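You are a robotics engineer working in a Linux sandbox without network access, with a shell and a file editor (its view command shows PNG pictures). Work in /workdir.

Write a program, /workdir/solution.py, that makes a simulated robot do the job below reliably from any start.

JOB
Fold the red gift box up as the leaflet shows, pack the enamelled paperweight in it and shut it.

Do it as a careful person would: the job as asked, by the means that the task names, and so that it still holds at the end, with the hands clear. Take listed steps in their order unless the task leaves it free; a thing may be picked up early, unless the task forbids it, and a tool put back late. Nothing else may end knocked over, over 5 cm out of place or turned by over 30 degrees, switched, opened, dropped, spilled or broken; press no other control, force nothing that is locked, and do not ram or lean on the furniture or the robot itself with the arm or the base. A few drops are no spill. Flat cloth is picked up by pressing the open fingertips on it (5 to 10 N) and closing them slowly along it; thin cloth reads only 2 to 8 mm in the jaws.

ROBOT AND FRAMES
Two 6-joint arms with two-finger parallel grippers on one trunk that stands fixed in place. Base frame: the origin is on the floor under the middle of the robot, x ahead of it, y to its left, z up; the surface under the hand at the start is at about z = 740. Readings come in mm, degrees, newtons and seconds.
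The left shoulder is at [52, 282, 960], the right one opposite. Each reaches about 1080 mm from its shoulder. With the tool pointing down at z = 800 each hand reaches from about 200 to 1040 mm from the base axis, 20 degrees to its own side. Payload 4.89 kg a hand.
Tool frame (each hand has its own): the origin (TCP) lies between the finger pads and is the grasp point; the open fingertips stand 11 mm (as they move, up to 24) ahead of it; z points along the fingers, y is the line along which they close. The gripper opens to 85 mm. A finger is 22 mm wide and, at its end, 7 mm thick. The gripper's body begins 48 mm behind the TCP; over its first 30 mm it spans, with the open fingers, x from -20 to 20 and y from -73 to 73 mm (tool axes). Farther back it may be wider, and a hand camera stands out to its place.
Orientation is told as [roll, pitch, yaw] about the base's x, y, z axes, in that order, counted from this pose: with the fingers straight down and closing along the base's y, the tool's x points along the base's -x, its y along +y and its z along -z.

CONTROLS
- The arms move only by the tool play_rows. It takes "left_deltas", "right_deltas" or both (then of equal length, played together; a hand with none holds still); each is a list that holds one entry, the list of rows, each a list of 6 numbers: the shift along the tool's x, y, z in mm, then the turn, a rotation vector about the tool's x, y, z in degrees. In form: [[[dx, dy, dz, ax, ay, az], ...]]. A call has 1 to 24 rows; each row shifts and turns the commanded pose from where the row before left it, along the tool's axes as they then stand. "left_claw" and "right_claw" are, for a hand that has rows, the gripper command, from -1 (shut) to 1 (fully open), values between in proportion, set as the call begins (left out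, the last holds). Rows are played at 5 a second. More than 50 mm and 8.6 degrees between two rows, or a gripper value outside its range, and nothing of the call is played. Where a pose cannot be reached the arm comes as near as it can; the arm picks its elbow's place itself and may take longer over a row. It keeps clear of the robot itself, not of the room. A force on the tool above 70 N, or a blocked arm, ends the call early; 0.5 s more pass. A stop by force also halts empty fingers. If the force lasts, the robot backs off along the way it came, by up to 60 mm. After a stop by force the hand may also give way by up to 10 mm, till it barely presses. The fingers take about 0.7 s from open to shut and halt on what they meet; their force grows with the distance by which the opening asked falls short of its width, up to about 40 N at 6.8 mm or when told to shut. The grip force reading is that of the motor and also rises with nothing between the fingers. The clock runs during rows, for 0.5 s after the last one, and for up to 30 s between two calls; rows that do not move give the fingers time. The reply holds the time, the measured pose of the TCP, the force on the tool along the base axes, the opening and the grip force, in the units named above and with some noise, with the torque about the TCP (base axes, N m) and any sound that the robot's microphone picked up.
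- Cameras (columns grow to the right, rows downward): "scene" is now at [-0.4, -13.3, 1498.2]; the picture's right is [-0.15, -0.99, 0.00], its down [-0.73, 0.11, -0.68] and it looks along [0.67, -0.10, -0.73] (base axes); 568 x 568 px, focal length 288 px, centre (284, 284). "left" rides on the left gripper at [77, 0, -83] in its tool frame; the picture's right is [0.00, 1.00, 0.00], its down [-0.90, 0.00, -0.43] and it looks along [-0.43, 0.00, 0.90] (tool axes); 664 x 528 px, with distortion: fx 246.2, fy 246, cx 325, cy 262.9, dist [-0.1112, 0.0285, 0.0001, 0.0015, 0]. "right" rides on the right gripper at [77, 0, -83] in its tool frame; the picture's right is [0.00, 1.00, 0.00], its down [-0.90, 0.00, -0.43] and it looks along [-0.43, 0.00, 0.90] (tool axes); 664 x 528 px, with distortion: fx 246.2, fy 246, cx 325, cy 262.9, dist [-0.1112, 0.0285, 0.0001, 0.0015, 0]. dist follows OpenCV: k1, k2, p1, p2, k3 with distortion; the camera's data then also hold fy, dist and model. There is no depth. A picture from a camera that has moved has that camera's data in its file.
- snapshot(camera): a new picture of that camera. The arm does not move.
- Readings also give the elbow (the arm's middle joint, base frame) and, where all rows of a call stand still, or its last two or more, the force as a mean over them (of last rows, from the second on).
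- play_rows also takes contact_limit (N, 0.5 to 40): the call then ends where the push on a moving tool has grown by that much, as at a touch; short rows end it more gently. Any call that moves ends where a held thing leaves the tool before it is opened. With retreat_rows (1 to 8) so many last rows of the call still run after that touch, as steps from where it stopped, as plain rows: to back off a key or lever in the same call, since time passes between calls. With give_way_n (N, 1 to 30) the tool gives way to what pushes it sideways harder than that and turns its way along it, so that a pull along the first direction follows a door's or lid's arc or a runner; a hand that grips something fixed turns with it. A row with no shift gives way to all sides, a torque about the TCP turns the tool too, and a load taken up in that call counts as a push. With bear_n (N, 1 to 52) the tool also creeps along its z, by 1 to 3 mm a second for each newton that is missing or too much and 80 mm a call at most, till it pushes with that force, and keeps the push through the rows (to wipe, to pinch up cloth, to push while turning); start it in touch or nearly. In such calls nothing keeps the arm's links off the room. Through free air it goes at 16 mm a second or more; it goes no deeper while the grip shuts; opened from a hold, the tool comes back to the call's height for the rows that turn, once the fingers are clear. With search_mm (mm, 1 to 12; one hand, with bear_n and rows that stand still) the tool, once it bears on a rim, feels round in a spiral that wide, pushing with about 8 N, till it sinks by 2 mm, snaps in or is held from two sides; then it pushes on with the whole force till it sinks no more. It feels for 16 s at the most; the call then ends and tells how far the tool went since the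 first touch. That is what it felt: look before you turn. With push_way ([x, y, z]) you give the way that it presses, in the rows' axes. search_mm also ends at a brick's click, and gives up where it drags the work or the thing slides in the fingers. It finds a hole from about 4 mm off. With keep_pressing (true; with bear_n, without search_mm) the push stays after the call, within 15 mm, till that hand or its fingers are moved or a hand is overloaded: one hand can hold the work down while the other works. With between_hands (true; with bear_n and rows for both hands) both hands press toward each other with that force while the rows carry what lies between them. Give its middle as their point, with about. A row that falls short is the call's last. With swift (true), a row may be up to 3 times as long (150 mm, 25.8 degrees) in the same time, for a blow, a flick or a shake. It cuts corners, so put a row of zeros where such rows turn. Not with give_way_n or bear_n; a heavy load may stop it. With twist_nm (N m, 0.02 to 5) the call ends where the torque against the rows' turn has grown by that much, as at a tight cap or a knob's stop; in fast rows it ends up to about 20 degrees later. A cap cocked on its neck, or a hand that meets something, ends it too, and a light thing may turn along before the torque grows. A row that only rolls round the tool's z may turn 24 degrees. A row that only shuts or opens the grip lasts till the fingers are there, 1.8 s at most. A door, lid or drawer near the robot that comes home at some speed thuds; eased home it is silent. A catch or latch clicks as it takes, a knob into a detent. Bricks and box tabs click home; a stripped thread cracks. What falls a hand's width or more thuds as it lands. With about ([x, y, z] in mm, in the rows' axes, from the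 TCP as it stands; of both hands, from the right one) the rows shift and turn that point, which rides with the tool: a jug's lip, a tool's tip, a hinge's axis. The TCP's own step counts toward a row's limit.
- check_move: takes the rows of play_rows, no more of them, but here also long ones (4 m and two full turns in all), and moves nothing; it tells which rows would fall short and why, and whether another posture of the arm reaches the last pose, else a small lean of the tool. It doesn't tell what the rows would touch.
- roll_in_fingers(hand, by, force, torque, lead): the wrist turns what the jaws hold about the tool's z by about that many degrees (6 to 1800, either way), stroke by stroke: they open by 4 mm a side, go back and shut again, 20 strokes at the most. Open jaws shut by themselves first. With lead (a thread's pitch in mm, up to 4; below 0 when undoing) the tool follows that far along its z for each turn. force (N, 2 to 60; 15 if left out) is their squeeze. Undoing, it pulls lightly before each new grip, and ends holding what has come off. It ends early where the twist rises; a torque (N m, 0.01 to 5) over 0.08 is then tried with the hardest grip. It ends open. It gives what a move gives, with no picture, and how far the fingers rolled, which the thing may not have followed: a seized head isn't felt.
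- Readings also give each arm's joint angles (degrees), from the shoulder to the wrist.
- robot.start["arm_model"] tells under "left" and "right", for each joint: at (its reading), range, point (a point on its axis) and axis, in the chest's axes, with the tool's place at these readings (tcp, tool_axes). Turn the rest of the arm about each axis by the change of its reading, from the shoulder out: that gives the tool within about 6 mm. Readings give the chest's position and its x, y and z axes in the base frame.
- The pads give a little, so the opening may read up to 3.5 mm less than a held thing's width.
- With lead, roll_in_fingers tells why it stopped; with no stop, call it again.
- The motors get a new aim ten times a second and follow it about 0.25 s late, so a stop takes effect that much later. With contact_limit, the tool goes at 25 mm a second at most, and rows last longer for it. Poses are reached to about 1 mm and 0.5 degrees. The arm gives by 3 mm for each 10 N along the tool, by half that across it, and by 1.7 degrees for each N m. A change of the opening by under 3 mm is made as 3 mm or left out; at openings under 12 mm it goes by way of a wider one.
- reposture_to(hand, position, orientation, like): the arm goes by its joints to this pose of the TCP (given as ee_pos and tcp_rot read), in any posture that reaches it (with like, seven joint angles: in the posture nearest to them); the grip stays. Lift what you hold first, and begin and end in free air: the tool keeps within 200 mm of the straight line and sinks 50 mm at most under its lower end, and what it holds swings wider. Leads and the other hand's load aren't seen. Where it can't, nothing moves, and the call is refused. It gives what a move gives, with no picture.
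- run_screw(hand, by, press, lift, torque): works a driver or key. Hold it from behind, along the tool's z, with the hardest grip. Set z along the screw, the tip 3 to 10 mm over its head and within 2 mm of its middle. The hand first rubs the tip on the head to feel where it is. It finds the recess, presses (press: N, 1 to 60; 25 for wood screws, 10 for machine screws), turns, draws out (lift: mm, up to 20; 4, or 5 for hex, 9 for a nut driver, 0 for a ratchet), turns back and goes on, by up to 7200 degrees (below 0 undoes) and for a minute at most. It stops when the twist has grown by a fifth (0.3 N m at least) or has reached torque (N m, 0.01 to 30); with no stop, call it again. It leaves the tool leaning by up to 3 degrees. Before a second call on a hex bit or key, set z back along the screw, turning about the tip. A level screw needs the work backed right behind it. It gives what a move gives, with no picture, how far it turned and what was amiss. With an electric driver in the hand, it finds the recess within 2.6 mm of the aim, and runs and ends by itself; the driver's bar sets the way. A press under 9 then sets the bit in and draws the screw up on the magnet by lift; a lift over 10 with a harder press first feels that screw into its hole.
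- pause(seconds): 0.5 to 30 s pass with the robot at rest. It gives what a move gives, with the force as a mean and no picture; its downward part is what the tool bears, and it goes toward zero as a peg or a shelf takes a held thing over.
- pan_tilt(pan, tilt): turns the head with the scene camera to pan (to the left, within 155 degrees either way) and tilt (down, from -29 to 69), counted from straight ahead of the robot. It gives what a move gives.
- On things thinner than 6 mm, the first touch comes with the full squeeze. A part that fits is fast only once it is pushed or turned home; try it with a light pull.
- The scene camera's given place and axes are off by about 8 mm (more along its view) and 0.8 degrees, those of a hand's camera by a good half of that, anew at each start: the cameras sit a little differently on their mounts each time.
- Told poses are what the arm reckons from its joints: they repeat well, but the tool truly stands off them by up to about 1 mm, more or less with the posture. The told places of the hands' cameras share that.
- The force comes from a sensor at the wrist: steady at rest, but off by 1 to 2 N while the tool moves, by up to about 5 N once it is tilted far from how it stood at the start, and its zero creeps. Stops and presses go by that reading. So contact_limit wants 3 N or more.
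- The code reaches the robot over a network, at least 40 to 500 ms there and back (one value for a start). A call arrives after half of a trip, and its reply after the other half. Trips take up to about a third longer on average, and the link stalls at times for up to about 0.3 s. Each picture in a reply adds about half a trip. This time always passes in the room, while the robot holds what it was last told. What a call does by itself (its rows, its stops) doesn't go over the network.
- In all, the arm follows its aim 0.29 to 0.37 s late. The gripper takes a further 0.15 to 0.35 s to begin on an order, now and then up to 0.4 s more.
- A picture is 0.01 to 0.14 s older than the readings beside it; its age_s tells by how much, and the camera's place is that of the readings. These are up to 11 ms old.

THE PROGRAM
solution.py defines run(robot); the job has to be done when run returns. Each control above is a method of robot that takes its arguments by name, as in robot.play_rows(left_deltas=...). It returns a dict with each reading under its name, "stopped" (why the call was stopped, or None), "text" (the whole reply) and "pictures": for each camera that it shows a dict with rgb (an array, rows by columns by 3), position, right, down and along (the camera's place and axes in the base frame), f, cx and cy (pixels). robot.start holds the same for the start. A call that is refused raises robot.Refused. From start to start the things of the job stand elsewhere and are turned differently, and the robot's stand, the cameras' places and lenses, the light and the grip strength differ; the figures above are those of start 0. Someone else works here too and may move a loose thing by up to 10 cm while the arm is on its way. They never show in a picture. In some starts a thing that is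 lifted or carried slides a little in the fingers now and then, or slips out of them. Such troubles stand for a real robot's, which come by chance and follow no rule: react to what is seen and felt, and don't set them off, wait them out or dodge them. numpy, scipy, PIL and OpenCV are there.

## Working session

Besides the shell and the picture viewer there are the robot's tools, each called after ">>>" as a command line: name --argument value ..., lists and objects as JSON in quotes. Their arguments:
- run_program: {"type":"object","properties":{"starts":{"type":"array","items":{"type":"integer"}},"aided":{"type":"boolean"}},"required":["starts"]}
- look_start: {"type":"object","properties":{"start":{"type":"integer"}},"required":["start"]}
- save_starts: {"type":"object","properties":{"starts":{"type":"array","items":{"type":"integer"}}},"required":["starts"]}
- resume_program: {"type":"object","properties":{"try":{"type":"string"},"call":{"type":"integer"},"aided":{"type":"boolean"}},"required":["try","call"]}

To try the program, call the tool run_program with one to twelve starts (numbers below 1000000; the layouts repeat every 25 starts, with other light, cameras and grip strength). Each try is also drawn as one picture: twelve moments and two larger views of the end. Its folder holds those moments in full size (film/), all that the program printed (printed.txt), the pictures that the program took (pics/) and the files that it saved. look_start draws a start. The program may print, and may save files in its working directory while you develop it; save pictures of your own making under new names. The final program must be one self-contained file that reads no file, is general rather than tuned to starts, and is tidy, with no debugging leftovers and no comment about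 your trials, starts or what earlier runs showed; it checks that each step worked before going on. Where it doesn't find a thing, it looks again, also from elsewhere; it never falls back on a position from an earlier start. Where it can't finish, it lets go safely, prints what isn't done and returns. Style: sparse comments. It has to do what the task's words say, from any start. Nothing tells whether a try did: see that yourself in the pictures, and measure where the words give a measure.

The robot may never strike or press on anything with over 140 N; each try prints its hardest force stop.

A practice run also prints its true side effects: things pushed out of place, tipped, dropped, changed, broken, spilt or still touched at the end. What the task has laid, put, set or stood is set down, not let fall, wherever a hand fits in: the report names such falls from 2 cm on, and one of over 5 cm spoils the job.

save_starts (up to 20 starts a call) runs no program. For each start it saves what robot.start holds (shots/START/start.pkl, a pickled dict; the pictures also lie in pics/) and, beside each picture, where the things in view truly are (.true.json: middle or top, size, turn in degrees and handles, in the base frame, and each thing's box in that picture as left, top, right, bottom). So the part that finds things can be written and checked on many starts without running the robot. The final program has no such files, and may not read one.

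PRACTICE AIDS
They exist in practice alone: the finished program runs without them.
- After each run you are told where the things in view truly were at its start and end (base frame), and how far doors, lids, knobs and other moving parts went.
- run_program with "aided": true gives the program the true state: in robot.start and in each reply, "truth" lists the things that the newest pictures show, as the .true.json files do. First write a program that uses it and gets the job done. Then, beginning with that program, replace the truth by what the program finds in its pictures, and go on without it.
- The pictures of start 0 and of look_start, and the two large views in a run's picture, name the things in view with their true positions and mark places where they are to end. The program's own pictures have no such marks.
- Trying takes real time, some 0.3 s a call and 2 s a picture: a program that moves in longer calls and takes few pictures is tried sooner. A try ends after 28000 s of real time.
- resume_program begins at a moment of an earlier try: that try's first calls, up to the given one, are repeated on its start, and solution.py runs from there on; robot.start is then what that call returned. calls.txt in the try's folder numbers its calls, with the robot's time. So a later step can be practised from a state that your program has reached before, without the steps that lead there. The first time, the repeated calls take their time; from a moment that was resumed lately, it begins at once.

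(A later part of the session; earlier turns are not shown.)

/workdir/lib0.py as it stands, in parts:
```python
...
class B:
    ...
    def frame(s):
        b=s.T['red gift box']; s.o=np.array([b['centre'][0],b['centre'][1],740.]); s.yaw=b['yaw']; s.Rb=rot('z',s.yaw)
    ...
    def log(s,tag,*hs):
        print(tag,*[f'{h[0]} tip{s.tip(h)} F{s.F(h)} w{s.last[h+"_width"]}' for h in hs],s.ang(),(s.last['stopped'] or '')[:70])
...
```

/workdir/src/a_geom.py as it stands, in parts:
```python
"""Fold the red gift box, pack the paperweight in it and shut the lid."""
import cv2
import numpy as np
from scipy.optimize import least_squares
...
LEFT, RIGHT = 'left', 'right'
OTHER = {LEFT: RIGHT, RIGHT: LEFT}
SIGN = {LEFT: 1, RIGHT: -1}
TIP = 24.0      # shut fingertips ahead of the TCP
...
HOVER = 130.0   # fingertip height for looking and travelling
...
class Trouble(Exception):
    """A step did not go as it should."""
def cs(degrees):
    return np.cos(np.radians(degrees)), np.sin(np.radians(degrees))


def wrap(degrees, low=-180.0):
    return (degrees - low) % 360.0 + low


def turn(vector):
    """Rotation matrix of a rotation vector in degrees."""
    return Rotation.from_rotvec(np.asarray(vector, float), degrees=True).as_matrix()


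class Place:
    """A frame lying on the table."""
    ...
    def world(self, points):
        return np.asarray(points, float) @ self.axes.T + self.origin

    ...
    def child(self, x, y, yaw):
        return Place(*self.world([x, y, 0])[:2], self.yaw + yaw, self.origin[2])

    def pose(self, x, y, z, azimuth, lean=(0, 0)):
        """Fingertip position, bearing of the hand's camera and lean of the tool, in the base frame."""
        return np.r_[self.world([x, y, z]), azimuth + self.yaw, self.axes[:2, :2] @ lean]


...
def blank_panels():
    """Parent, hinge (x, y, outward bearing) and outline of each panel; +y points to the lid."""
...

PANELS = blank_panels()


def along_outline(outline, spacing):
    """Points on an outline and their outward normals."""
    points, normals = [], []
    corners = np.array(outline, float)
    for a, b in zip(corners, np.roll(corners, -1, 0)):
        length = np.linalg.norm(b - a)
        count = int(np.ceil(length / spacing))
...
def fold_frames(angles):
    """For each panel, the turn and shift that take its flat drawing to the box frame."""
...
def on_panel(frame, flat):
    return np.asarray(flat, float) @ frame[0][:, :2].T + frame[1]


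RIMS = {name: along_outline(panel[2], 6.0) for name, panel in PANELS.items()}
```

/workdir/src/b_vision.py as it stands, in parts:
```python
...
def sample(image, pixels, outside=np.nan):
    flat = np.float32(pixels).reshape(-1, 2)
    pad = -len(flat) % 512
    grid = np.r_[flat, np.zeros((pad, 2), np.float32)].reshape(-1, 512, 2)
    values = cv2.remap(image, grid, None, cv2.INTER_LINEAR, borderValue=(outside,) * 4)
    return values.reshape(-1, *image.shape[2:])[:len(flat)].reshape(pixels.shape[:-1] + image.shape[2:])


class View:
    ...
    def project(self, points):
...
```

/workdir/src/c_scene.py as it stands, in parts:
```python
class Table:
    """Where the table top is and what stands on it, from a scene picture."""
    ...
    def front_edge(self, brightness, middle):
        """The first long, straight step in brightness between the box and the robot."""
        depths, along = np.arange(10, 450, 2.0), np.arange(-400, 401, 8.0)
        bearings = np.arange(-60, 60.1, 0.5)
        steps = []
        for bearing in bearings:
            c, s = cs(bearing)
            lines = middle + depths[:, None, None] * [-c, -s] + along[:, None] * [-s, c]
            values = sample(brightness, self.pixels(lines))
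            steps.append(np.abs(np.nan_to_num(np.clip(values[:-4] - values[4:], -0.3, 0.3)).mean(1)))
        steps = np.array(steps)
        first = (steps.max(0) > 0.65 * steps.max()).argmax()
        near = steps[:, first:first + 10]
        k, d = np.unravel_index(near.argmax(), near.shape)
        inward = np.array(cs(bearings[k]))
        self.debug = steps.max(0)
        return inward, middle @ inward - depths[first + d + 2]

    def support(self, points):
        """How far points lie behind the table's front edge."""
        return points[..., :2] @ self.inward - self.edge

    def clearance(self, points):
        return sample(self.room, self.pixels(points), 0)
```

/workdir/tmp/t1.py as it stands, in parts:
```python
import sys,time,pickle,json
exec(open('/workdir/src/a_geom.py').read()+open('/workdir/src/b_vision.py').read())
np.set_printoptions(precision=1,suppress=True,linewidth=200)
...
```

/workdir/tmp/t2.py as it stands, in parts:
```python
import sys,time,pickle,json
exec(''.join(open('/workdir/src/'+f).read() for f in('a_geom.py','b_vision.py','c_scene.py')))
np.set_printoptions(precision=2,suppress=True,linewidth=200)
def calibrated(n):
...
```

View /workdir/tmp/m.png

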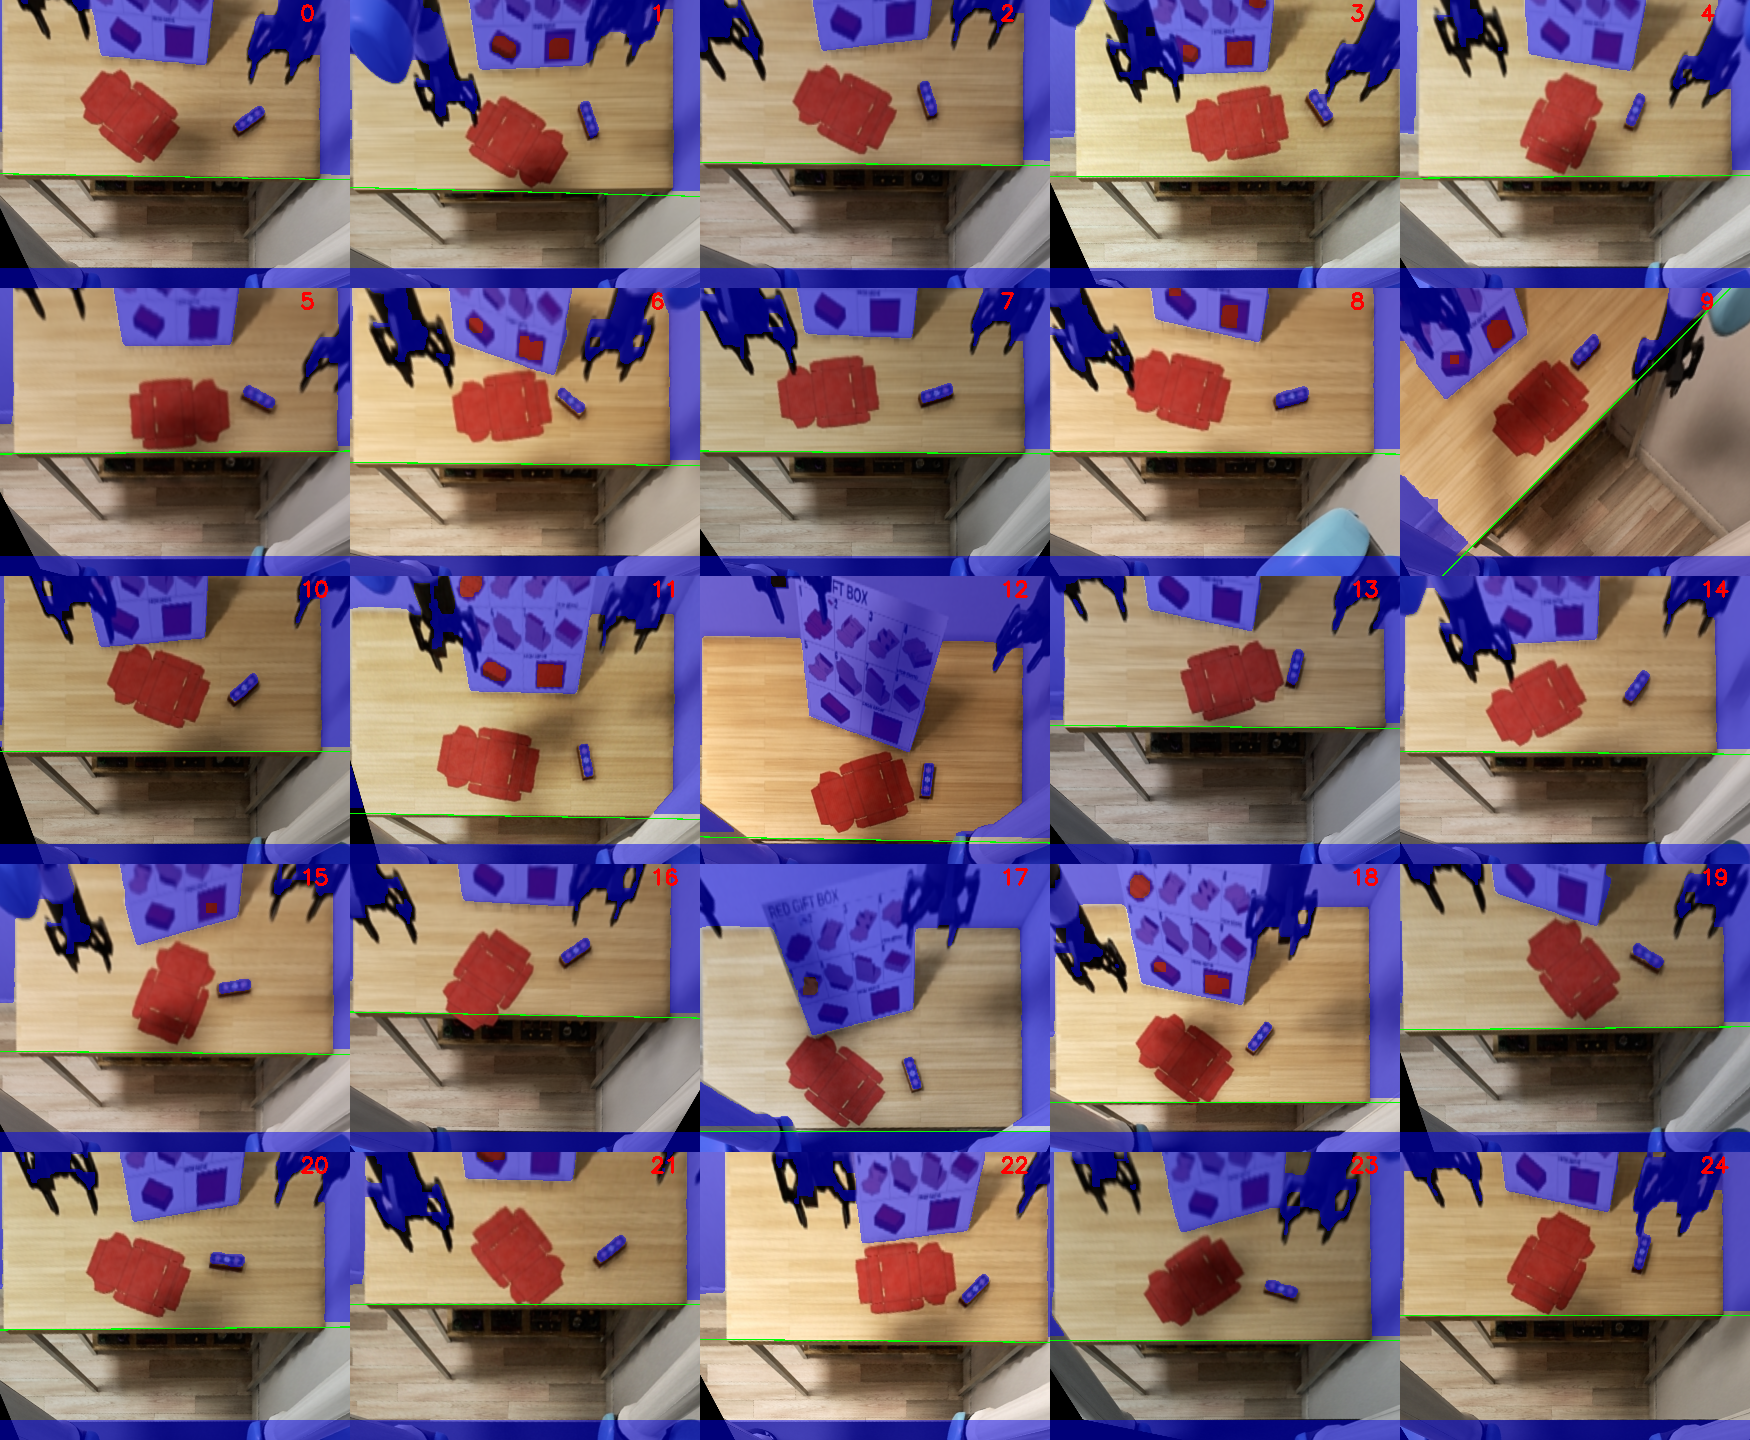

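View /workdir/tmp/a.png

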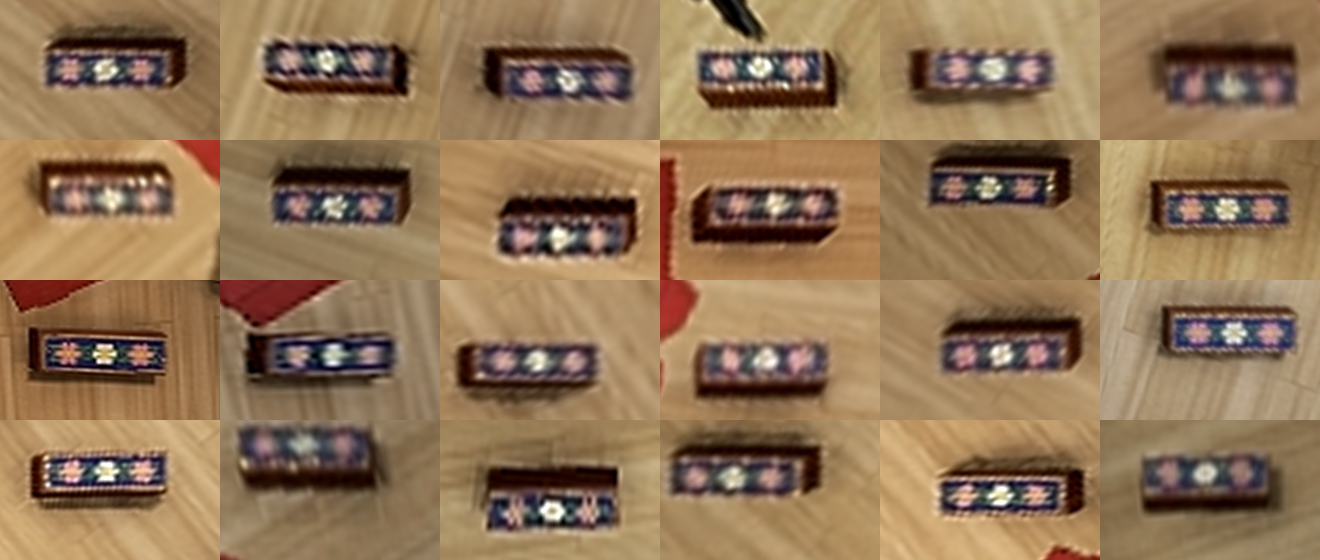

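```bash
cd /workdir && python3 - <<'E'
import re
s=open('src/c_scene.py').read()
s=s.replace("near = steps[:, first:first + 10]\n","near = steps[:, first:first + 10] * 0.98 ** np.arange(10)\n").replace("        self.debug = steps.max(0)\n","")
s=s.replace("first = (steps.max(0) > 0.65 * steps.max()).argmax()","first = (steps.max(0)[:-10] > 0.65 * steps.max()).argmax()")
s+='''

def find_weight(view, near, shift):
    """The paperweight, told by its blue top, within a shift of near; None if it is not there."""
    light = np.log(view.rgb + 12)
    blueness = np.clip(2 * light[..., 2] - light[..., 0] - light[..., 1], -0.8, 0.6)

    def best(centre, shift, step, twists):
        reach = np.arange(-shift - 90, shift + 91, step)
        grid = np.stack(np.meshgrid(reach, reach, [WEIGHT_HEIGHT], indexing='ij'), -1)[:, :, 0]
        found = []
        for twist in twists:
            place = centre.child(0, 0, twist)
            top = np.nan_to_num(sample(blueness, view.project(place.world(grid))), nan=-0.5)

            def patch(length, width, x=0, y=0):
                mean = cv2.blur(top, (2 * round(width / step / 2) + 1, 2 * round(length / step / 2) + 1))
                return np.roll(mean, (round(x / step), round(y / step)), (0, 1))
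            around = [patch(120, 8, y=d) for d in (-24, 24)] + [patch(8, 30, x=d) for d in (-68, 68)]
            scores = patch(120, 30) - (np.max(around, 0) + np.mean(around, 0)) / 2
            scores[np.abs(grid[..., :2]).max(-1) > shift] = -9
            found.append((scores.max(), place.child(*grid.reshape(-1, 3)[scores.argmax(), :2], 0)))
        return max(found, key=lambda item: item[0])

    _, rough = best(near, shift, 4.0, range(0, 180, 6))
    score, place = best(rough, 8, 1.0, range(-6, 7))
    print('DBG',round(score,2),end=' ')
    return place if score > 0.3 else None


def read_angle(view, box, angles, hinge, edge_of, candidates):
    """The hinge angle at which a panel's cut edge shows as a pale line, and how plain that is."""
    card = np.clip((view.redness - 0.15) / 0.25, 0, 1)
    scores = []
    for angle in candidates:
        points = box.world(on_panel(fold_frames({**angles, hinge: angle})[edge_of], np.linspace(*CUT_EDGES[edge_of], 24)))
        pixels = view.project(points)
        way = pixels[-1] - pixels[0]
        width = max(2.5, 3.5 * view.focal[0] / np.linalg.norm(points[12] - view.position))
        across = way[::-1] * [1, -1] * width / np.linalg.norm(way)
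        line, left, right = (sample(card, pixels + k * across) for k in (0, 1, -1))
        scores.append(np.nan_to_num((left + right) / 2 - line).mean())
    scores = np.convolve(scores, np.ones(3) / 3, 'same')
    return candidates[scores.argmax()], scores.max()
'''
open('src/c_scene.py','w').write(s)
s=open('src/a_geom.py').read()
s=s.replace("BEAM =","WEIGHT_HEIGHT = 22.0\nBEAM =")
s=s.replace("PANELS = blank_panels()\n","""PANELS = blank_panels()
ENDS = {'+': 1, '-': -1}
CUT_EDGES = {'flap': ((-66, 238.5), (66, 238.5))}
for end, s in ENDS.items():
    CUT_EDGES.update({'side' + end: ((s * 134.7, -48), (s * 134.7, 48)),
                      'front ear' + end: ((s * 133, -68), (s * 133, -90)),
                      'back ear' + end: ((s * 133, 66), (s * 133, 84)),
                      'wing' + end: ((s * 122.5, 148), (s * 122.5, 181))})
""")
open('src/a_geom.py','w').write(s)
E
cat > tmp/t4.py <<'E'
exec(open('/workdir/tmp/t2.py').read().split("if __name__")[0])
for n in range(25):
    s,T,v,true=calibrated(n); t=time.time(); w=T['enamelled paperweight']
    p=find_weight(v,Place(650,0,0,740),520)
    print(n,None if p is None else (p.origin[:2]-w['centre'][:2]).round(),p and round(wrap(2*(p.yaw-w['yaw']))/2),round(time.time()-t,1),end=' | ' if n%3<2 else '\n')
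print(json.dumps(s['arm_model']['left'])[:1500])
E
python3 tmp/t4.py
```

```text
DBG 0.6 0 [-1.  4.] 1 0.5 | DBG 0.47 1 [ 5. -1.] 0 0.4 | DBG 0.53 2 [ 0. -3.] 3 0.4
DBG 0.48 3 [ 6. -3.] 3 0.4 | DBG 0.49 4 [-4.  5.] -1 0.4 | DBG 0.41 5 [ 6. -6.] 1 0.3
DBG 0.29 6 None None 0.3 | DBG 0.58 7 [ 3. -6.] -1 0.4 | DBG 0.41 8 [ 2. -4.] 0 0.4
DBG 0.34 9 [ 4. -1.] 1 0.4 | DBG 0.55 10 [2. 1.] -1 0.4 | DBG 0.61 11 [-1. -2.] 0 0.4
DBG 0.68 12 [-2. -1.] 0 0.4 | DBG 0.67 13 [ 3. -1.] 1 0.4 | DBG 0.5 14 [-5. 11.] 0 0.4
DBG 0.49 15 [-2.  1.] 0 0.4 | DBG 0.54 16 [-2.  0.] -1 0.4 | DBG 0.79 17 [3. 1.] 0 0.4
DBG 0.7 18 [-1.  2.] 0 0.4 | DBG 0.45 19 [ 8. -4.] 1 0.4 | DBG 0.54 20 [ 6. -4.] 0 0.4
DBG 0.45 21 [ 2. -6.] -2 0.4 | DBG 0.59 22 [ 1. -3.] 0 0.4 | DBG 0.53 23 [3. 2.] 1 0.4
DBG 0.6 24 [ 4. -1.] 0 0.4 | {"at": [1.31, 12.76, 0.0, 90.13, 102.83, 89.98, 1.29], "range": [[-170.0, 170.0], [-95.0, 112.0], [0.0, 0.0], [2.0, 164.0], [-66.0, 273.0], [-170.0, 170.0], [-175.0, 175.0]], "point": [[60.0, 420.0, 0.0], [56.9, 282.0, 0.0], [56.9, 282.0, 0.0], [153.7, 410.9, 414.5], [535.7, 402.1, 327.1], [532.8, 275.2, 327.1], [632.7, 272.9, 227.0]], "axis": [[0.0, 0.0, -1.0], [0.0228, 0.9997, 0.0], [0.0, 0.0, 0.0], [0.0228, 0.9997, 0.0], [-0.0228, -0.9997, 0.0], [0.9997, -0.0228, -0.001], [0.001, 0.0003, 1.0]], "slides": [false, false, false, false, false, false, false], "tcp": [632.5, 272.8, 84.9], "tool_axes": [[-1.0, 0.0004, 0.001], [0.0004, 1.0, -0.0003], [-0.001, -0.0003, -1.0]]}
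```

```bash
cd /workdir && grep -h -o "STOP.*\|TEXT.*" runs/*/printed.txt | sed 's/[0-9.]\+/#/g' | cut -c1-260 | sort | uniq -c | sort -rn | head -20; grep -h "touch\|contact" runs/*/printed.txt | sed 's/.*t0 //' | cut -c1-200| sort | uniq | head -5; grep -h -A14 "^start" runs/018*/printed.txt | cut -c1-250 | head -30; cat runs/026*/printed.txt | cut -c1-200 | head -30
```

```text
      8 TEXT ['stops so far: #, the hardest at # N']
      3 TEXT ['left hand out of reach, approached as far as the arm can: row # (row #: joint # at its end (# is at the shoulder); short by # mm and # degrees)']
      3 STOP stopped in row # (left hand): the force on the tool passed its limit at # N (the readings are from after the stop); the commanded pose is now the measured one
      1 TEXT ['right hand out of reach, approached as far as the arm can: row # (row #: the arm would meet the other arm; short by # mm and # degrees)']
      1 TEXT ['right hand out of reach, approached as far as the arm can: row # (row #: joint # at its end (# is at the shoulder); short by # mm and # degrees)']
      1 TEXT ['heard: click, click']
      1 STOP stopped in row # (right hand): the held thing left the tool; the commanded pose is now the measured one
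      1 STOP stopped in row # (left hand): the held thing left the tool; the commanded pose is now the measured one
 
stopped in row 7 (left hand): the force on the tool changed by as much as was asked; the commanded pose now lies on the row's line, as far along as the tool got 
stopped in row 9 (right hand): the force on the tool changed by as much as was asked; the commanded pose now lies on the row's line, as far along as the tool got 
start l tip[-156.    -0.7    3.5] F[-0.3  0.3  0.7] w0.0 r tip[24.5  0.2  7. ] F[-1.1 -2.1 30.1] w0.0 ls=18 rfe=93 rs=81 rbe=94 | [499.0, 101.0, 741.0] -11.0 t0 
[26.2, 16.9, 0.0, 138.7, 155.4, 89.9, 15.3]
left_elbow: [168.0, 358.9, 1367.1]
right_ee_pos: [526.7, 87.2, 768.8]
right_tcp_rot: [1.7, -24.5, 108.5]
right_force: [-1.5, -1.8, 30.1]
right_still pressing with: 30
right_ft_torque: [-0.03, -0.23, -0.1]
right_width: 0.0
right_gripper_force: 21.3
right_joint angles: [27.5, 41.4, 0.0, 97.3, 140.9, 65.5, -80.8]
right_elbow: [305.9, -284.0, 1279.1]
left joints allow a turn about the tool's z of: [190.0, -160.0]
chest position: [-0.5, -0.0, 960.1]
chest axes: [[1.0, 0.0, 0.0005], [0.0, 1.0, 0.0001], [-0.0005, -0.0001, 1.0]]
[-4.6 -7.3 31.8]
[-1.8 -3.6 39.3]
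hold r tip[-35.8 160.2   8.4] F[-2.4 -2.9 40.5] w0.0  | [500 102 742] -11 t0 
 table l tip[140.  164.2  -0.1] F[-0.8 -0.8  4.5] w0.0  | [500 102 742] -11 t0 
  [-0.4 z1.4 fz-0.4]  [2.0 z0.9 fz-0.1]  [6.8 z1.0 fz-0.1]  [12.0 z1.8 fz-0.2]  [15.0 z1.8 fz-0.1]
 pre l tip[132.5 163.9   1.7] F[15.3  0.3 -0.1] w0.0 rlw=1 | [500 102 742] -11 t0 
lifted l tip[121.3 164.   26.7] F[10.8  0.2  6.2] w0.0 rlw=48 | [500 102 742] -11 t0 
rel l tip[140.4 164.2   3.7] F[ 0.1 -0.6  0.1] w0.0 rlw=20 | [500 102 742] -11 t0 
over l tip[ 72.2 163.9  12.9] F[1.3 0.3 1.5] w0.0 rlw=158 | [500 102 742] -11 t0 
back l tip[111.1 163.9  27.3] F[-0.4 -0.7 -0.3] w0.0 llw=1 rlw=92 | [500 102 742] -11 t0 
[-6.5 -5.4 32.5]
[-4.7 -2.  41. ]
hold r tip[  1.  140.4   7.7] F[-6.3 -2.3 40.2] w0.0 llw=1 rlw=92 | [500 102 742] -11 t0 
 table l tip[  0.5 255.7  -0.2] F[ 0.4 -2.9  4.3] w0.0 llw=1 rlw=92 | [500 102 742] -11 t0 
  [-0.2 z1.6 fz-0.5]  [1.5 z0.7 fz0.8]  [7.0 z0.7 fz0.9]  [13.2 z1.2 fz0.2]  [18.9 z1.3 fz0.9]  [21.6 z1.3 fz0.5]
 pre l tip[  0.5 248.1   1.1] F[-1.8 20.8  0.5] w0.0 llw=1 lf=1 rlw=92 | [500 101 742] -11 t0 
lifted l tip[  0.6 237.9  25.3] F[-2.  16.6 10. ] w0.0 llw=1 lf=46 rlw=92 | [500 101 742] -11 t0 
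rel l tip[  0.  257.    3.9] F[ 0.3 -0.6  0.7] w0.0 llw=1 lf=18 rlw=92 | [500 101 742] -11 t0 
over l tip[  0.7 187.1   9.5] F[0.1 0.2 3.2] w0.0 llw=1 lf=166 rlw=92 | [500 101 742] -11 t0 
back l tip[ -0.1 222.4  27.8] F[ 0.2 -0.6 -0.4] w0.0 llw=1 lf=98 rlw=92 | [500 101 742] -11 t0 
[-8.2 -6.4 31.6]
[-4.7 -3.  40.4]
hold r tip[ 24.9 160.4   6.9] F[-5.2 -4.7 39.1] w0.0 llw=1 lf=98 rlw=92 | [500 101 742] -11 t0 
 table l tip[-139.7  164.2   -0.1] F[-2.8  0.3  5.1] w0.0 llw=1 lf=98 rlw=92 | [500 101 742] -11 t0 
  [0.0 z0.7 fz-0.1]  [3.5 z0.9 fz0.2]  [9.5 z0.8 fz1.0]  [13.0 z0.5 fz1.5]  [15.0 z0.8 fz0.5]
 pre l tip[-132.6  164.1    0.7] F[-15.5   2.    0.5] w0.0 lf=98 rlw=92 | [500 101 742] -11 t0 
lifted l tip[-121.3  164.1   26.2] F[-11.8  -1.3   6.6] w0.0 llw=48 lf=98 rlw=92 | [501 101 742] -11 t0 
rel l tip[-140.5  164.3    3.4] F[ 0.3 -0.6 -0.9] w0.0 llw=20 lf=98 rlw=92 | [501 101 742] -11 t0 
over l tip[-72.1 164.1  12.9] F[-0.3 -2.   1.9] w0.0 llw=158 lf=98 rlw=92 | [501 101 742] -11 t0 
back l tip[-110.4  164.5   27.4] F[-0.5 -0.8 -0.2] w0.0 llw=92 lf=98 rlw=92 | [501 101 742] -11 t0 
```

```bash
cd /workdir && python3 - <<'E'
s=open('src/a_geom.py').read()
s=s.replace('import cv2\n','import re\nfrom collections import namedtuple\n\nimport cv2\n')
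s=s.replace('''    def pose(self, x, y, z, azimuth, lean=(0, 0)):
        """Fingertip position, bearing of the hand's camera and lean of the tool, in the base frame."""
        return np.r_[self.world([x, y, z]), azimuth + self.yaw, self.axes[:2, :2] @ lean]
''','''    def pose(self, x, y, z, azimuth, lean_x=0, lean_y=0):
        """Fingertip position, bearing of the hand's camera and lean of the tool, in the base frame."""
        return np.r_[self.world([x, y, z]), azimuth + self.yaw, self.axes[:2, :2] @ [lean_x, lean_y]]

    def gap(self, other):
        """Roughly how far a point at the rim moves from this place to the other."""
        return np.linalg.norm(self.origin - other.origin) + 2 * abs(wrap(self.yaw - other.yaw))
''')
s=s.replace("WEIGHT_HEIGHT =","TABLE = 740.0\nWEIGHT_HEIGHT =")
open('src/a_geom.py','w').write(s)
s=open('src/c_scene.py').read()
s=s.replace("    print('DBG',round(score,2),end=' ')\n","").replace("score > 0.3","score > 0.22")
open('src/c_scene.py','w').write(s)
E
cat > src/d_arms.py <<'E'


# ---------------------------------------------------------------- moving

DOWN = np.diag([-1.0, 1.0, -1.0])
SHOULDER = np.array([60.0, 420.0, 960.0])


def tool_axes(pose):
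    return turn([-pose[5], pose[4], 0]) @ turn([0, 0, pose[3] - 180]) @ DOWN


def leaning(bearing, angle):
    """Camera bearing and lean of a tool whose top and camera point the same way."""
    c, s = cs(bearing)
    return bearing, angle * c, angle * s


def at_height(pose, z):
    return np.r_[pose[:2], TABLE + z, pose[3:]]


def short_tips(opening):
    """How far open fingertips stand behind shut ones."""
    return np.interp(opening, [20, 43, 60, 72, 85], [0, 1, 3.7, 7, 13])


def posture(hand, poses):
    """Bearing of the arm's plane and distance from its shoulder to its first wrist joint."""
    lean = np.radians(poses[..., 4:])
    size = np.linalg.norm(lean, axis=-1, keepdims=True)
    up = np.concatenate([lean * np.sinc(size / np.pi), np.cos(size)], -1)
    x, y, z = np.moveaxis(poses[..., :3] + 266 * up - SHOULDER * [1, SIGN[hand], 1], -1, 0)
    radius = np.maximum(np.hypot(x, y), 134)
    bearing = np.arctan2(y, x) + SIGN[hand] * np.arcsin(133 / radius)
    tilt = np.arctan2(up[..., 0] * np.cos(bearing) + up[..., 1] * np.sin(bearing), up[..., 2])
    ahead = np.sqrt(radius ** 2 - 133 ** 2) - 100 * np.cos(tilt)
    return np.degrees(bearing), np.hypot(ahead, z + 100 * np.sin(tilt))


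def reach(hand, poses):
    """Millimetres to spare before the arm is stretched out, folded up or at the end of its roll."""
    bearing, stretch = posture(hand, poses)
    roll = np.abs(wrap(poses[..., 3] - bearing))
    return np.minimum(np.minimum(805 - stretch, stretch - 135), 3 * (roll - 12))


def unwound(hand, pose):
    return np.r_[pose[:3], wrap(pose[3], posture(hand, pose)[0]), pose[4:]]


def row_between(a, b):
    before, after = tool_axes(a), tool_axes(b)
    shift = b[:3] - a[:3] - TIP * (after[:, 2] - before[:, 2])
    return np.r_[shift @ before, Rotation.from_matrix(before.T @ after).as_rotvec(degrees=True)].tolist()


class Arms:
    """Moves the hands through poses as Place.pose gives them."""

    def __init__(self, robot):
        self.robot, self.now = robot, robot.start
        self.aim = {hand: self.measured(hand) for hand in SIGN}
        self.clicks = 0

    def measured(self, hand):
        axes = Rotation.from_euler('xyz', self.now[hand + '_tcp_rot'], degrees=True).as_matrix() @ DOWN
        slant = np.linalg.norm(axes[:2, 2]) + 1e-9
        lean = -axes[:2, 2] / slant * np.degrees(np.arctan2(slant, -axes[2, 2]))
        camera = turn([lean[1], -lean[0], 0]) @ axes[:, 0]
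        tip = self.now[hand + '_ee_pos'] + TIP * axes[:, 2]
        return unwound(hand, np.r_[tip, np.degrees(np.arctan2(camera[1], camera[0])), lean])

    def force(self, hand):
        return np.array(self.now[hand + '_force'])

    def width(self, hand):
        return self.now[hand + '_width']

    def note(self, reply):
        self.now = reply
        self.clicks += sum(line.count('click') for line in reply['text'].splitlines() if line.startswith('heard'))

    def pause(self, seconds):
        self.note(self.robot.pause(seconds=seconds))

    def move(self, hand, *poses, step=45.0, opening=None, rest=0, carrying=False, **options):
        """Go straight from pose to pose; tells whether a contact limit ended the move."""
        path = [self.aim[hand]]
        for pose in poses:
            gap = unwound(hand, pose) - path[-1]
            count = max(np.linalg.norm(gap[:3]) / step, (abs(gap[3]) + np.linalg.norm(gap[4:])) / 8, 1)
            path += list(np.linspace(path[-1], path[-1] + gap, int(np.ceil(count)) + 1)[1:])
        path = path[1:] + path[-1:] * rest
        if opening is not None:
            options[hand + '_claw'] = opening / 42.5 - 1
        while path:
            part, path = path[:24], path[24:]
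            rows = [row_between(a, b) for a, b in zip([self.aim[hand]] + part, part)]
            self.note(self.robot.play_rows(**{hand + '_deltas': [rows]}, **options))
            stopped, short = self.now['stopped'], re.search('.*out of reach.*', self.now['text'])
            self.aim[hand] = self.measured(hand) if stopped or short or 'bear_n' in options else part[-1]
            if short:
                raise Trouble(short.group())
            if stopped and 'held thing' in stopped and not carrying:
                # Card that springs off an open finger is reported like a dropped thing.
                row = re.search(r'row (\d+)', stopped)
                path = part[int(row.group(1)) - 1 if row else -1:] + path
                path.insert(0, (self.aim[hand] + path[0]) / 2)
            elif stopped and 'as was asked' in stopped:
                return True
            elif stopped:
                raise Trouble(stopped)
        return False

    def settle(self, hand, *poses, **options):
        """A move that ends in free air, where the aim is tied to the measured pose again."""
        touched = self.move(hand, *poses, rest=1, **options)
        self.aim[hand] = self.measured(hand)
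        return touched

    def grip(self, hand, opening):
        self.move(hand, rest=4, opening=opening)

    def rise(self, hand, height):
        if self.measured(hand)[2] < TABLE + height - 10:
            self.settle(hand, at_height(self.aim[hand], height), step=30)

    def descend(self, hand, pose, careful_from=60):
        """Down to a pose that should be in free air, feeling the way over the last stretch."""
        self.move(hand, at_height(pose, max(careful_from, pose[2] - TABLE)))
        if self.settle(hand, pose, step=10, contact_limit=6):
            raise Trouble(f'the {hand} hand met something on its way down')

    def bear(self, hand, force, *poses, **options):
        down = (tool_axes(self.aim[hand]).T @ [0, 0, -1]).tolist()
        self.move(hand, *poses, rest=3, bear_n=force, push_way=down, **options)
E
cat > src/e_plan.py <<'E'


# ---------------------------------------------------------------- planning

Station = namedtuple('Station', 'worker hold spots')
TASKS = ['side', 'side', 'front ear+', 'front ear-', 'back ear+', 'back ear-', 'front wall',
         'wing+', 'wing-', 'flap', 'back wall', 'pack', 'shut']
MIDDLE = np.array([0.0, 44.0, 0.0])
MOST_YAW = 28


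def stations(task, yaw):
    """Ways to do a task: who works, where the other hand holds, and the worker's outermost poses."""
    kind, s = task.rstrip('+-'), ENDS.get(task[-1], 0)
    if kind == 'side':
        outward, ways = 90 - 90 * s, []
        for worker, k in SIGN.items():
            askew = k * wrap(yaw + outward - 180)
            if -92 < askew < 20:
                hold, azimuth = (-25 * s, 0, 0, *leaning(k * (0.35 * askew - 58) - yaw, 26)), outward
            elif abs(askew) > 180 - MOST_YAW:
                hold, azimuth = (-35 * s, 0, 0, *leaning(outward - 135 * k, 31)), outward + 180
            else:
                continue
            ways.append(Station(worker, hold, [(152 * s, 0, 0, azimuth), (70 * s, 0, 12, azimuth)]))
        return ways
    if abs(wrap(yaw)) > MOST_YAW:
        return []
    if kind in ('front ear', 'back ear'):
        worker, k = (RIGHT, -1) if kind == 'front ear' else (LEFT, 1)
        spots = [(142 * s, 66 * k, 7, 180), (122 * s, 98 * k, 7, 180), (65 * s, 3 * k, 7, 180)]
        return [Station(worker, (0, -125 * k, 0, *leaning(-90 * k, 28)), spots + [(118 * s, 0, 25, 180)] * (k > 0))]
    if kind == 'wing':
        hold = (-35, 160, 0, *leaning(-135, 31)) if s > 0 else (35, 145, 0, -90, 6, -30)
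        return [Station(LEFT, hold, [(140 * s, 164, 0, 180), (70 * s, 164, 12, 180)])]
    return [{
        'front wall': Station(RIGHT, (0, 28, 0, *leaning(90, 28)), [(0, -165, 0, -90), (0, -33, 49, -90)]),
        'flap': Station(LEFT, (0, 140, 0, *leaning(-90, 28)), [(0, 256, 0, 90)]),
        'back wall': Station(LEFT, (0, 10, 0, *leaning(-90, 35)), [(0, 230, 17, 180, 0, 15), (0, 53, 122, 90)]),
        'pack': Station(RIGHT, None, [(0, 0, 6, 180)]),
        'shut': Station(LEFT, (0, -58, 40, *leaning(-90, 30)), [(0, 230, 105, 180, 0, 35), (0, 30, 30, 180, 0, 35)]),
    }[kind]]


def leeway(table, station, origins, yaw):
    """Millimetres to spare in reach, room and support for a station, with the box at each origin."""
    place, shifts = Place(0, 0, yaw, TABLE), np.pad(origins, ((0, 0), (0, 4)))
    spare = []
    for hand, spot in [(station.worker, spot) for spot in station.spots] + [(OTHER[station.worker], station.hold)]:
        if spot:
            pose = place.pose(*spot)
            spare += [reach(hand, pose + shifts), reach(hand, at_height(pose, HOVER) + shifts)]
            spare.append(table.clearance(pose + shifts) - 22)
            if spot is station.hold:
                spare.append(table.support(pose + shifts) - 42)
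    return np.min(spare + [table.support(origins) - 70], 0)


def best_leeway(table, task, origins, yaw):
    return np.max([leeway(table, way, origins, yaw) for way in stations(task, yaw)]
                  + [np.full(len(origins), -500.0)], 0)


def footprint(angles):
    frames = fold_frames(angles)
    points = np.vstack([on_panel(frames[name], rim) for name, (rim, _) in RIMS.items()])[:, :2]
    hull = cv2.convexHull(np.float32(points))[:, 0]
    return np.pad(along_outline(hull, 25.0)[0], ((0, 0), (0, 1)))


def room_for(table, outline, origins, yaw):
    return table.clearance(origins[:, None] + Place(0, 0, yaw, 0).world(outline)[:, :2]).min(1)


def grid_of(xs, ys):
    return np.stack(np.meshgrid(xs, ys), -1).reshape(-1, 2)


def choose_place(table, box, angles, tasks, yaws):
    """The place that best suits the first task and, after it, the others."""
    origins, outline = grid_of(np.arange(320, 880, 8.0), np.arange(-280, 380, 10.0)), footprint(angles)
    found = []
    for yaw in yaws:
        spare = [best_leeway(table, task, origins, yaw) for task in tasks]
        spare[0] = np.minimum(spare[0], room_for(table, outline, origins, yaw) - 5)
        scores = (2 * np.minimum(spare[0], 10) + np.minimum(np.min(spare, 0), 30)
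                  - 0.02 * np.linalg.norm(origins - box.origin[:2], axis=1) - 0.3 * abs(yaw))
        found.append((scores.max(), Place(*origins[scores.argmax()], yaw, TABLE)))
    return max(found, key=lambda item: item[0])[1]


def plan_carry(table, box, goal, angles, ends):
    """Hand, grip and way for taking the box by a raised side: shift, turn about its middle, shift."""
    twist = wrap(goal.yaw - box.yaw)
    vias, outline = grid_of(np.arange(300, 900, 12.0), np.arange(-300, 400, 14.0)), footprint(angles)
    first, last = box.world(MIDDLE)[:2], goal.world(MIDDLE)[:2]
    legs = ([(first + (vias - first) * t, box.yaw) for t in np.arange(1, 7) / 6]
            + [(vias, box.yaw + t) for t in np.linspace(0, twist, int(abs(twist) / 8) + 2)[1:]]
            + [(vias + (last - vias) * t, box.yaw + twist) for t in np.arange(1, 7) / 6])
    legs = [(middles - Place(0, 0, yaw, 0).world(MIDDLE)[:2], middles, yaw) for middles, yaw in legs]
    cost = 0.3 * (np.linalg.norm(vias - first, axis=1) + np.linalg.norm(vias - last, axis=1))
    for origins, middles, yaw in legs:
        cost += np.maximum(20 - room_for(table, outline, origins, yaw), 0) ** 2
        cost += np.maximum(55 - table.support(middles), 0) ** 2
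    found = []
    for hand in SIGN:
        for end in ends:
            x = ENDS[end] * (91.5 + 28 / np.tan(np.radians(angles['side' + end])))
            grip = (x, 0, 14, 90 if twist < 0 else 270)
            strain = sum(np.maximum(10 - reach(hand, Place(0, 0, yaw, TABLE).pose(*grip) + np.pad(
                origins, ((0, 0), (0, 4)))), 0) ** 2 for origins, _, yaw in legs + [(box.origin[None, :2], 0, box.yaw)])
            total = cost + 20 * strain
            way = [Place(*origins[total.argmin()], yaw, TABLE) for origins, _, yaw in legs]
            found.append((total.min() - 0.01 * reach(hand, box.pose(*grip)), hand, grip, way))
    return min(found, key=lambda item: item[0])[1:]


def choose_grip(weight, box):
    """Hand, grip on the paperweight and its place in the box; a far one is taken with the tool leaning back."""
    found = []
    for lean in (0, 12, 24, 32, 40):
        for hand in SIGN:
            for azimuth in (0, 180):
                grip = (0, 0, 4 + 11 * cs(lean)[1], azimuth, -lean * cs(azimuth)[0], 0)
                for flip in (0, 180):
                    goal = box.child(0, 1, flip)
                    poses = np.array([unwound(hand, at_height(place.pose(*grip), z))
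                                      for place in (weight, goal) for z in (4, 110)])
                    score = (5 * min(reach(hand, poses).min(), 5) - lean - 20 * (hand == LEFT)
                             - 0.02 * (abs(poses[0, 3] - poses[2, 3]) + abs(poses[2, 3] - 180)))
                    found.append((score, hand, grip, flip))
    return max(found, key=lambda item: item[0])[1:]
E
cat > tmp/t5.py <<'E'
exec(open('/workdir/tmp/t2.py').read().split("if __name__")[0].replace("'c_scene.py'","'c_scene.py','d_arms.py','e_plan.py'"))
for n in range(25):
    s,T,v,box=calibrated(n); t=time.time(); tb=Table(v,box)
    m={e:best_leeway(tb,'side'+e,box.origin[None,:2],box.yaw)[0] for e in ENDS}
    e=max(m,key=m.get); o='+-'[e=='+']; ang={'side'+e:87}; tasks=['side'+o]+TASKS[2:]
    g=choose_place(tb,box,ang,tasks,range(-20,21,5))
    sp=[round(best_leeway(tb,k,g.origin[None,:2],g.yaw)[0]) for k in tasks]
    h,grip,way=plan_carry(tb,box,g,ang,[e]); fp=footprint(ang)
    room=[round(room_for(tb,fp,p.origin[None,:2],p.yaw)[0]) for p in [box]+way]
    w=T['enamelled paperweight']; gh,gg,fl=choose_grip(Place(*w['centre'][:2],w['yaw'],740),g)
    print(n,box.origin[:2].astype(int),int(box.yaw),e,round(m[e]),'->',g.origin[:2].astype(int),g.yaw,'min',min(sp),tasks[np.argmin(sp)],'|',h[0],'via',way[5].origin[:2].astype(int),'room',room[0],min(room[3:]),'sup',round(min(tb.support(p.world(MIDDLE)) for p in way)),'reach',round(min(reach(h,p.pose(*grip)) for p in [box]+way)),'|',gh[0],round(gg[4]),round(reach(gh,Place(*w['centre'][:2],w['yaw'],740).pose(*gg))),round(time.time()-t,1))
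print([k for k in s if 'head' in k])
E
python3 tmp/t5.py
```

```text
0 [761 145] -38 - 25 -> [672  70] 0 min 30 front ear+ | l via [704 113] room 54 79 sup 122 reach 169 | r 0 209 1.0
1 [696  65] 149 + 111 -> [624  90] 0 min 30 back ear+ | l via [658  73] room 17 22 sup 127 reach 119 | r 0 204 1.0
2 [793  82] -27 - 13 -> [696  60] -5 min 24 side+ | l via [784  80] room 65 69 sup 105 reach 185 | r 0 112 0.9
3 [755 -94] 10 - 71 -> [680 -30] 0 min 30 side+ | r via [751 -91] room 64 65 sup 135 reach 160 | r 0 174 1.0
4 [720  64] -113 + 108 -> [688  40] 0 min 30 front ear+ | r via [715  67] room 42 45 sup 146 reach 16 | r 0 161 1.0
5 [743  23] -176 + 74 -> [704  10] 0 min 29 front ear+ | l via [716  65] room 68 92 sup 113 reach 39 | r 0 183 1.1
6 [777  45] 8 - 53 -> [680  40] 0 min 35 side+ | l via [690  48] room 7 43 sup 131 reach 179 | r 0 159 0.9
7 [831 141] 7 - 2 -> [696  40] 0 min 20 side+ | l via [785 104] room 20 47 sup 98 reach 176 | r 0 147 0.9
8 [830 138] -15 - -13 -> [696  60] -5 min 24 side+ | l via [744  91] room 24 57 sup 104 reach 186 | r 0 165 1.0
9 [791 108] 44 - 62 -> [584 250] -5 min 6 back ear+ | l via [750 144] room 41 68 sup 177 reach 150 | l -32 14 0.9
10 [796  24] -21 - 26 -> [680  30] 0 min 30 side+ | l via [692  36] room 6 56 sup 132 reach 160 | r 0 180 0.9
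11 [495 101] -11 - 130 -> [496 100] 0 min 77 wing- | r via [495 104] room 145 145 sup 201 reach 273 | r 0 225 0.8
12 [392   5] 17 + 50 -> [384  30] 0 min 31 front ear+ | l via [396  21] room 32 37 sup 183 reach 318 | r 0 170 1.0
13 [820  10] -164 + 10 -> [728  30] -5 min 10 side- | r via [755  78] room 17 60 sup 84 reach 19 | r 0 98 1.1
14 [763 113] 28 - 81 -> [672  70] 0 min 30 front ear+ | l via [704  81] room 65 95 sup 126 reach 201 | r 0 163 1.0
15 [694  14] -112 + 91 -> [696  20] 0 min 32 front ear+ | r via [655  80] room 29 38 sup 199 reach 62 | r 0 208 1.0
16 [815 126] 56 - 29 -> [736 130] -20 min -13 wing- | l via [804 137] room 113 118 sup 98 reach 119 | r 0 63 1.0
17 [361 124] -38 - 9 -> [392  60] 0 min 12 front wall | r via [344  57] room 1 12 sup 177 reach 269 | r 0 182 1.0
18 [446 128] -37 - 74 -> [464 130] 0 min 32 wing- | r via [441 126] room 72 56 sup 164 reach 235 | r 0 310 1.0
19 [794 -18] -52 - 77 -> [696  80] -10 min 26 side+ | l via [733  36] room 16 51 sup 111 reach 145 | r 0 114 1.0
20 [745 104] -21 - 39 -> [672  70] 0 min 30 front ear+ | l via [716  92] room 65 77 sup 127 reach 169 | r 0 152 1.0
21 [860  49] 129 + -8 -> [728  50] -10 min 12 side- | l via [790 105] room 105 93 sup 90 reach 34 | r 0 133 1.1
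22 [743 -82] -174 + 83 -> [680 -30] 0 min 31 back ear+ | r via [655  37] room 18 24 sup 165 reach 101 | r 0 292 1.0
23 [753  86] 33 - 106 -> [680  50] 0 min 33 front ear+ | l via [719  69] room 39 57 sup 181 reach 189 | r 0 265 0.9
24 [767 109] -118 + 74 -> [704  10] 0 min 29 front ear+ | l via [693  84] room 40 74 sup 106 reach 50 | r 0 136 0.9
['head pan, tilt']
```

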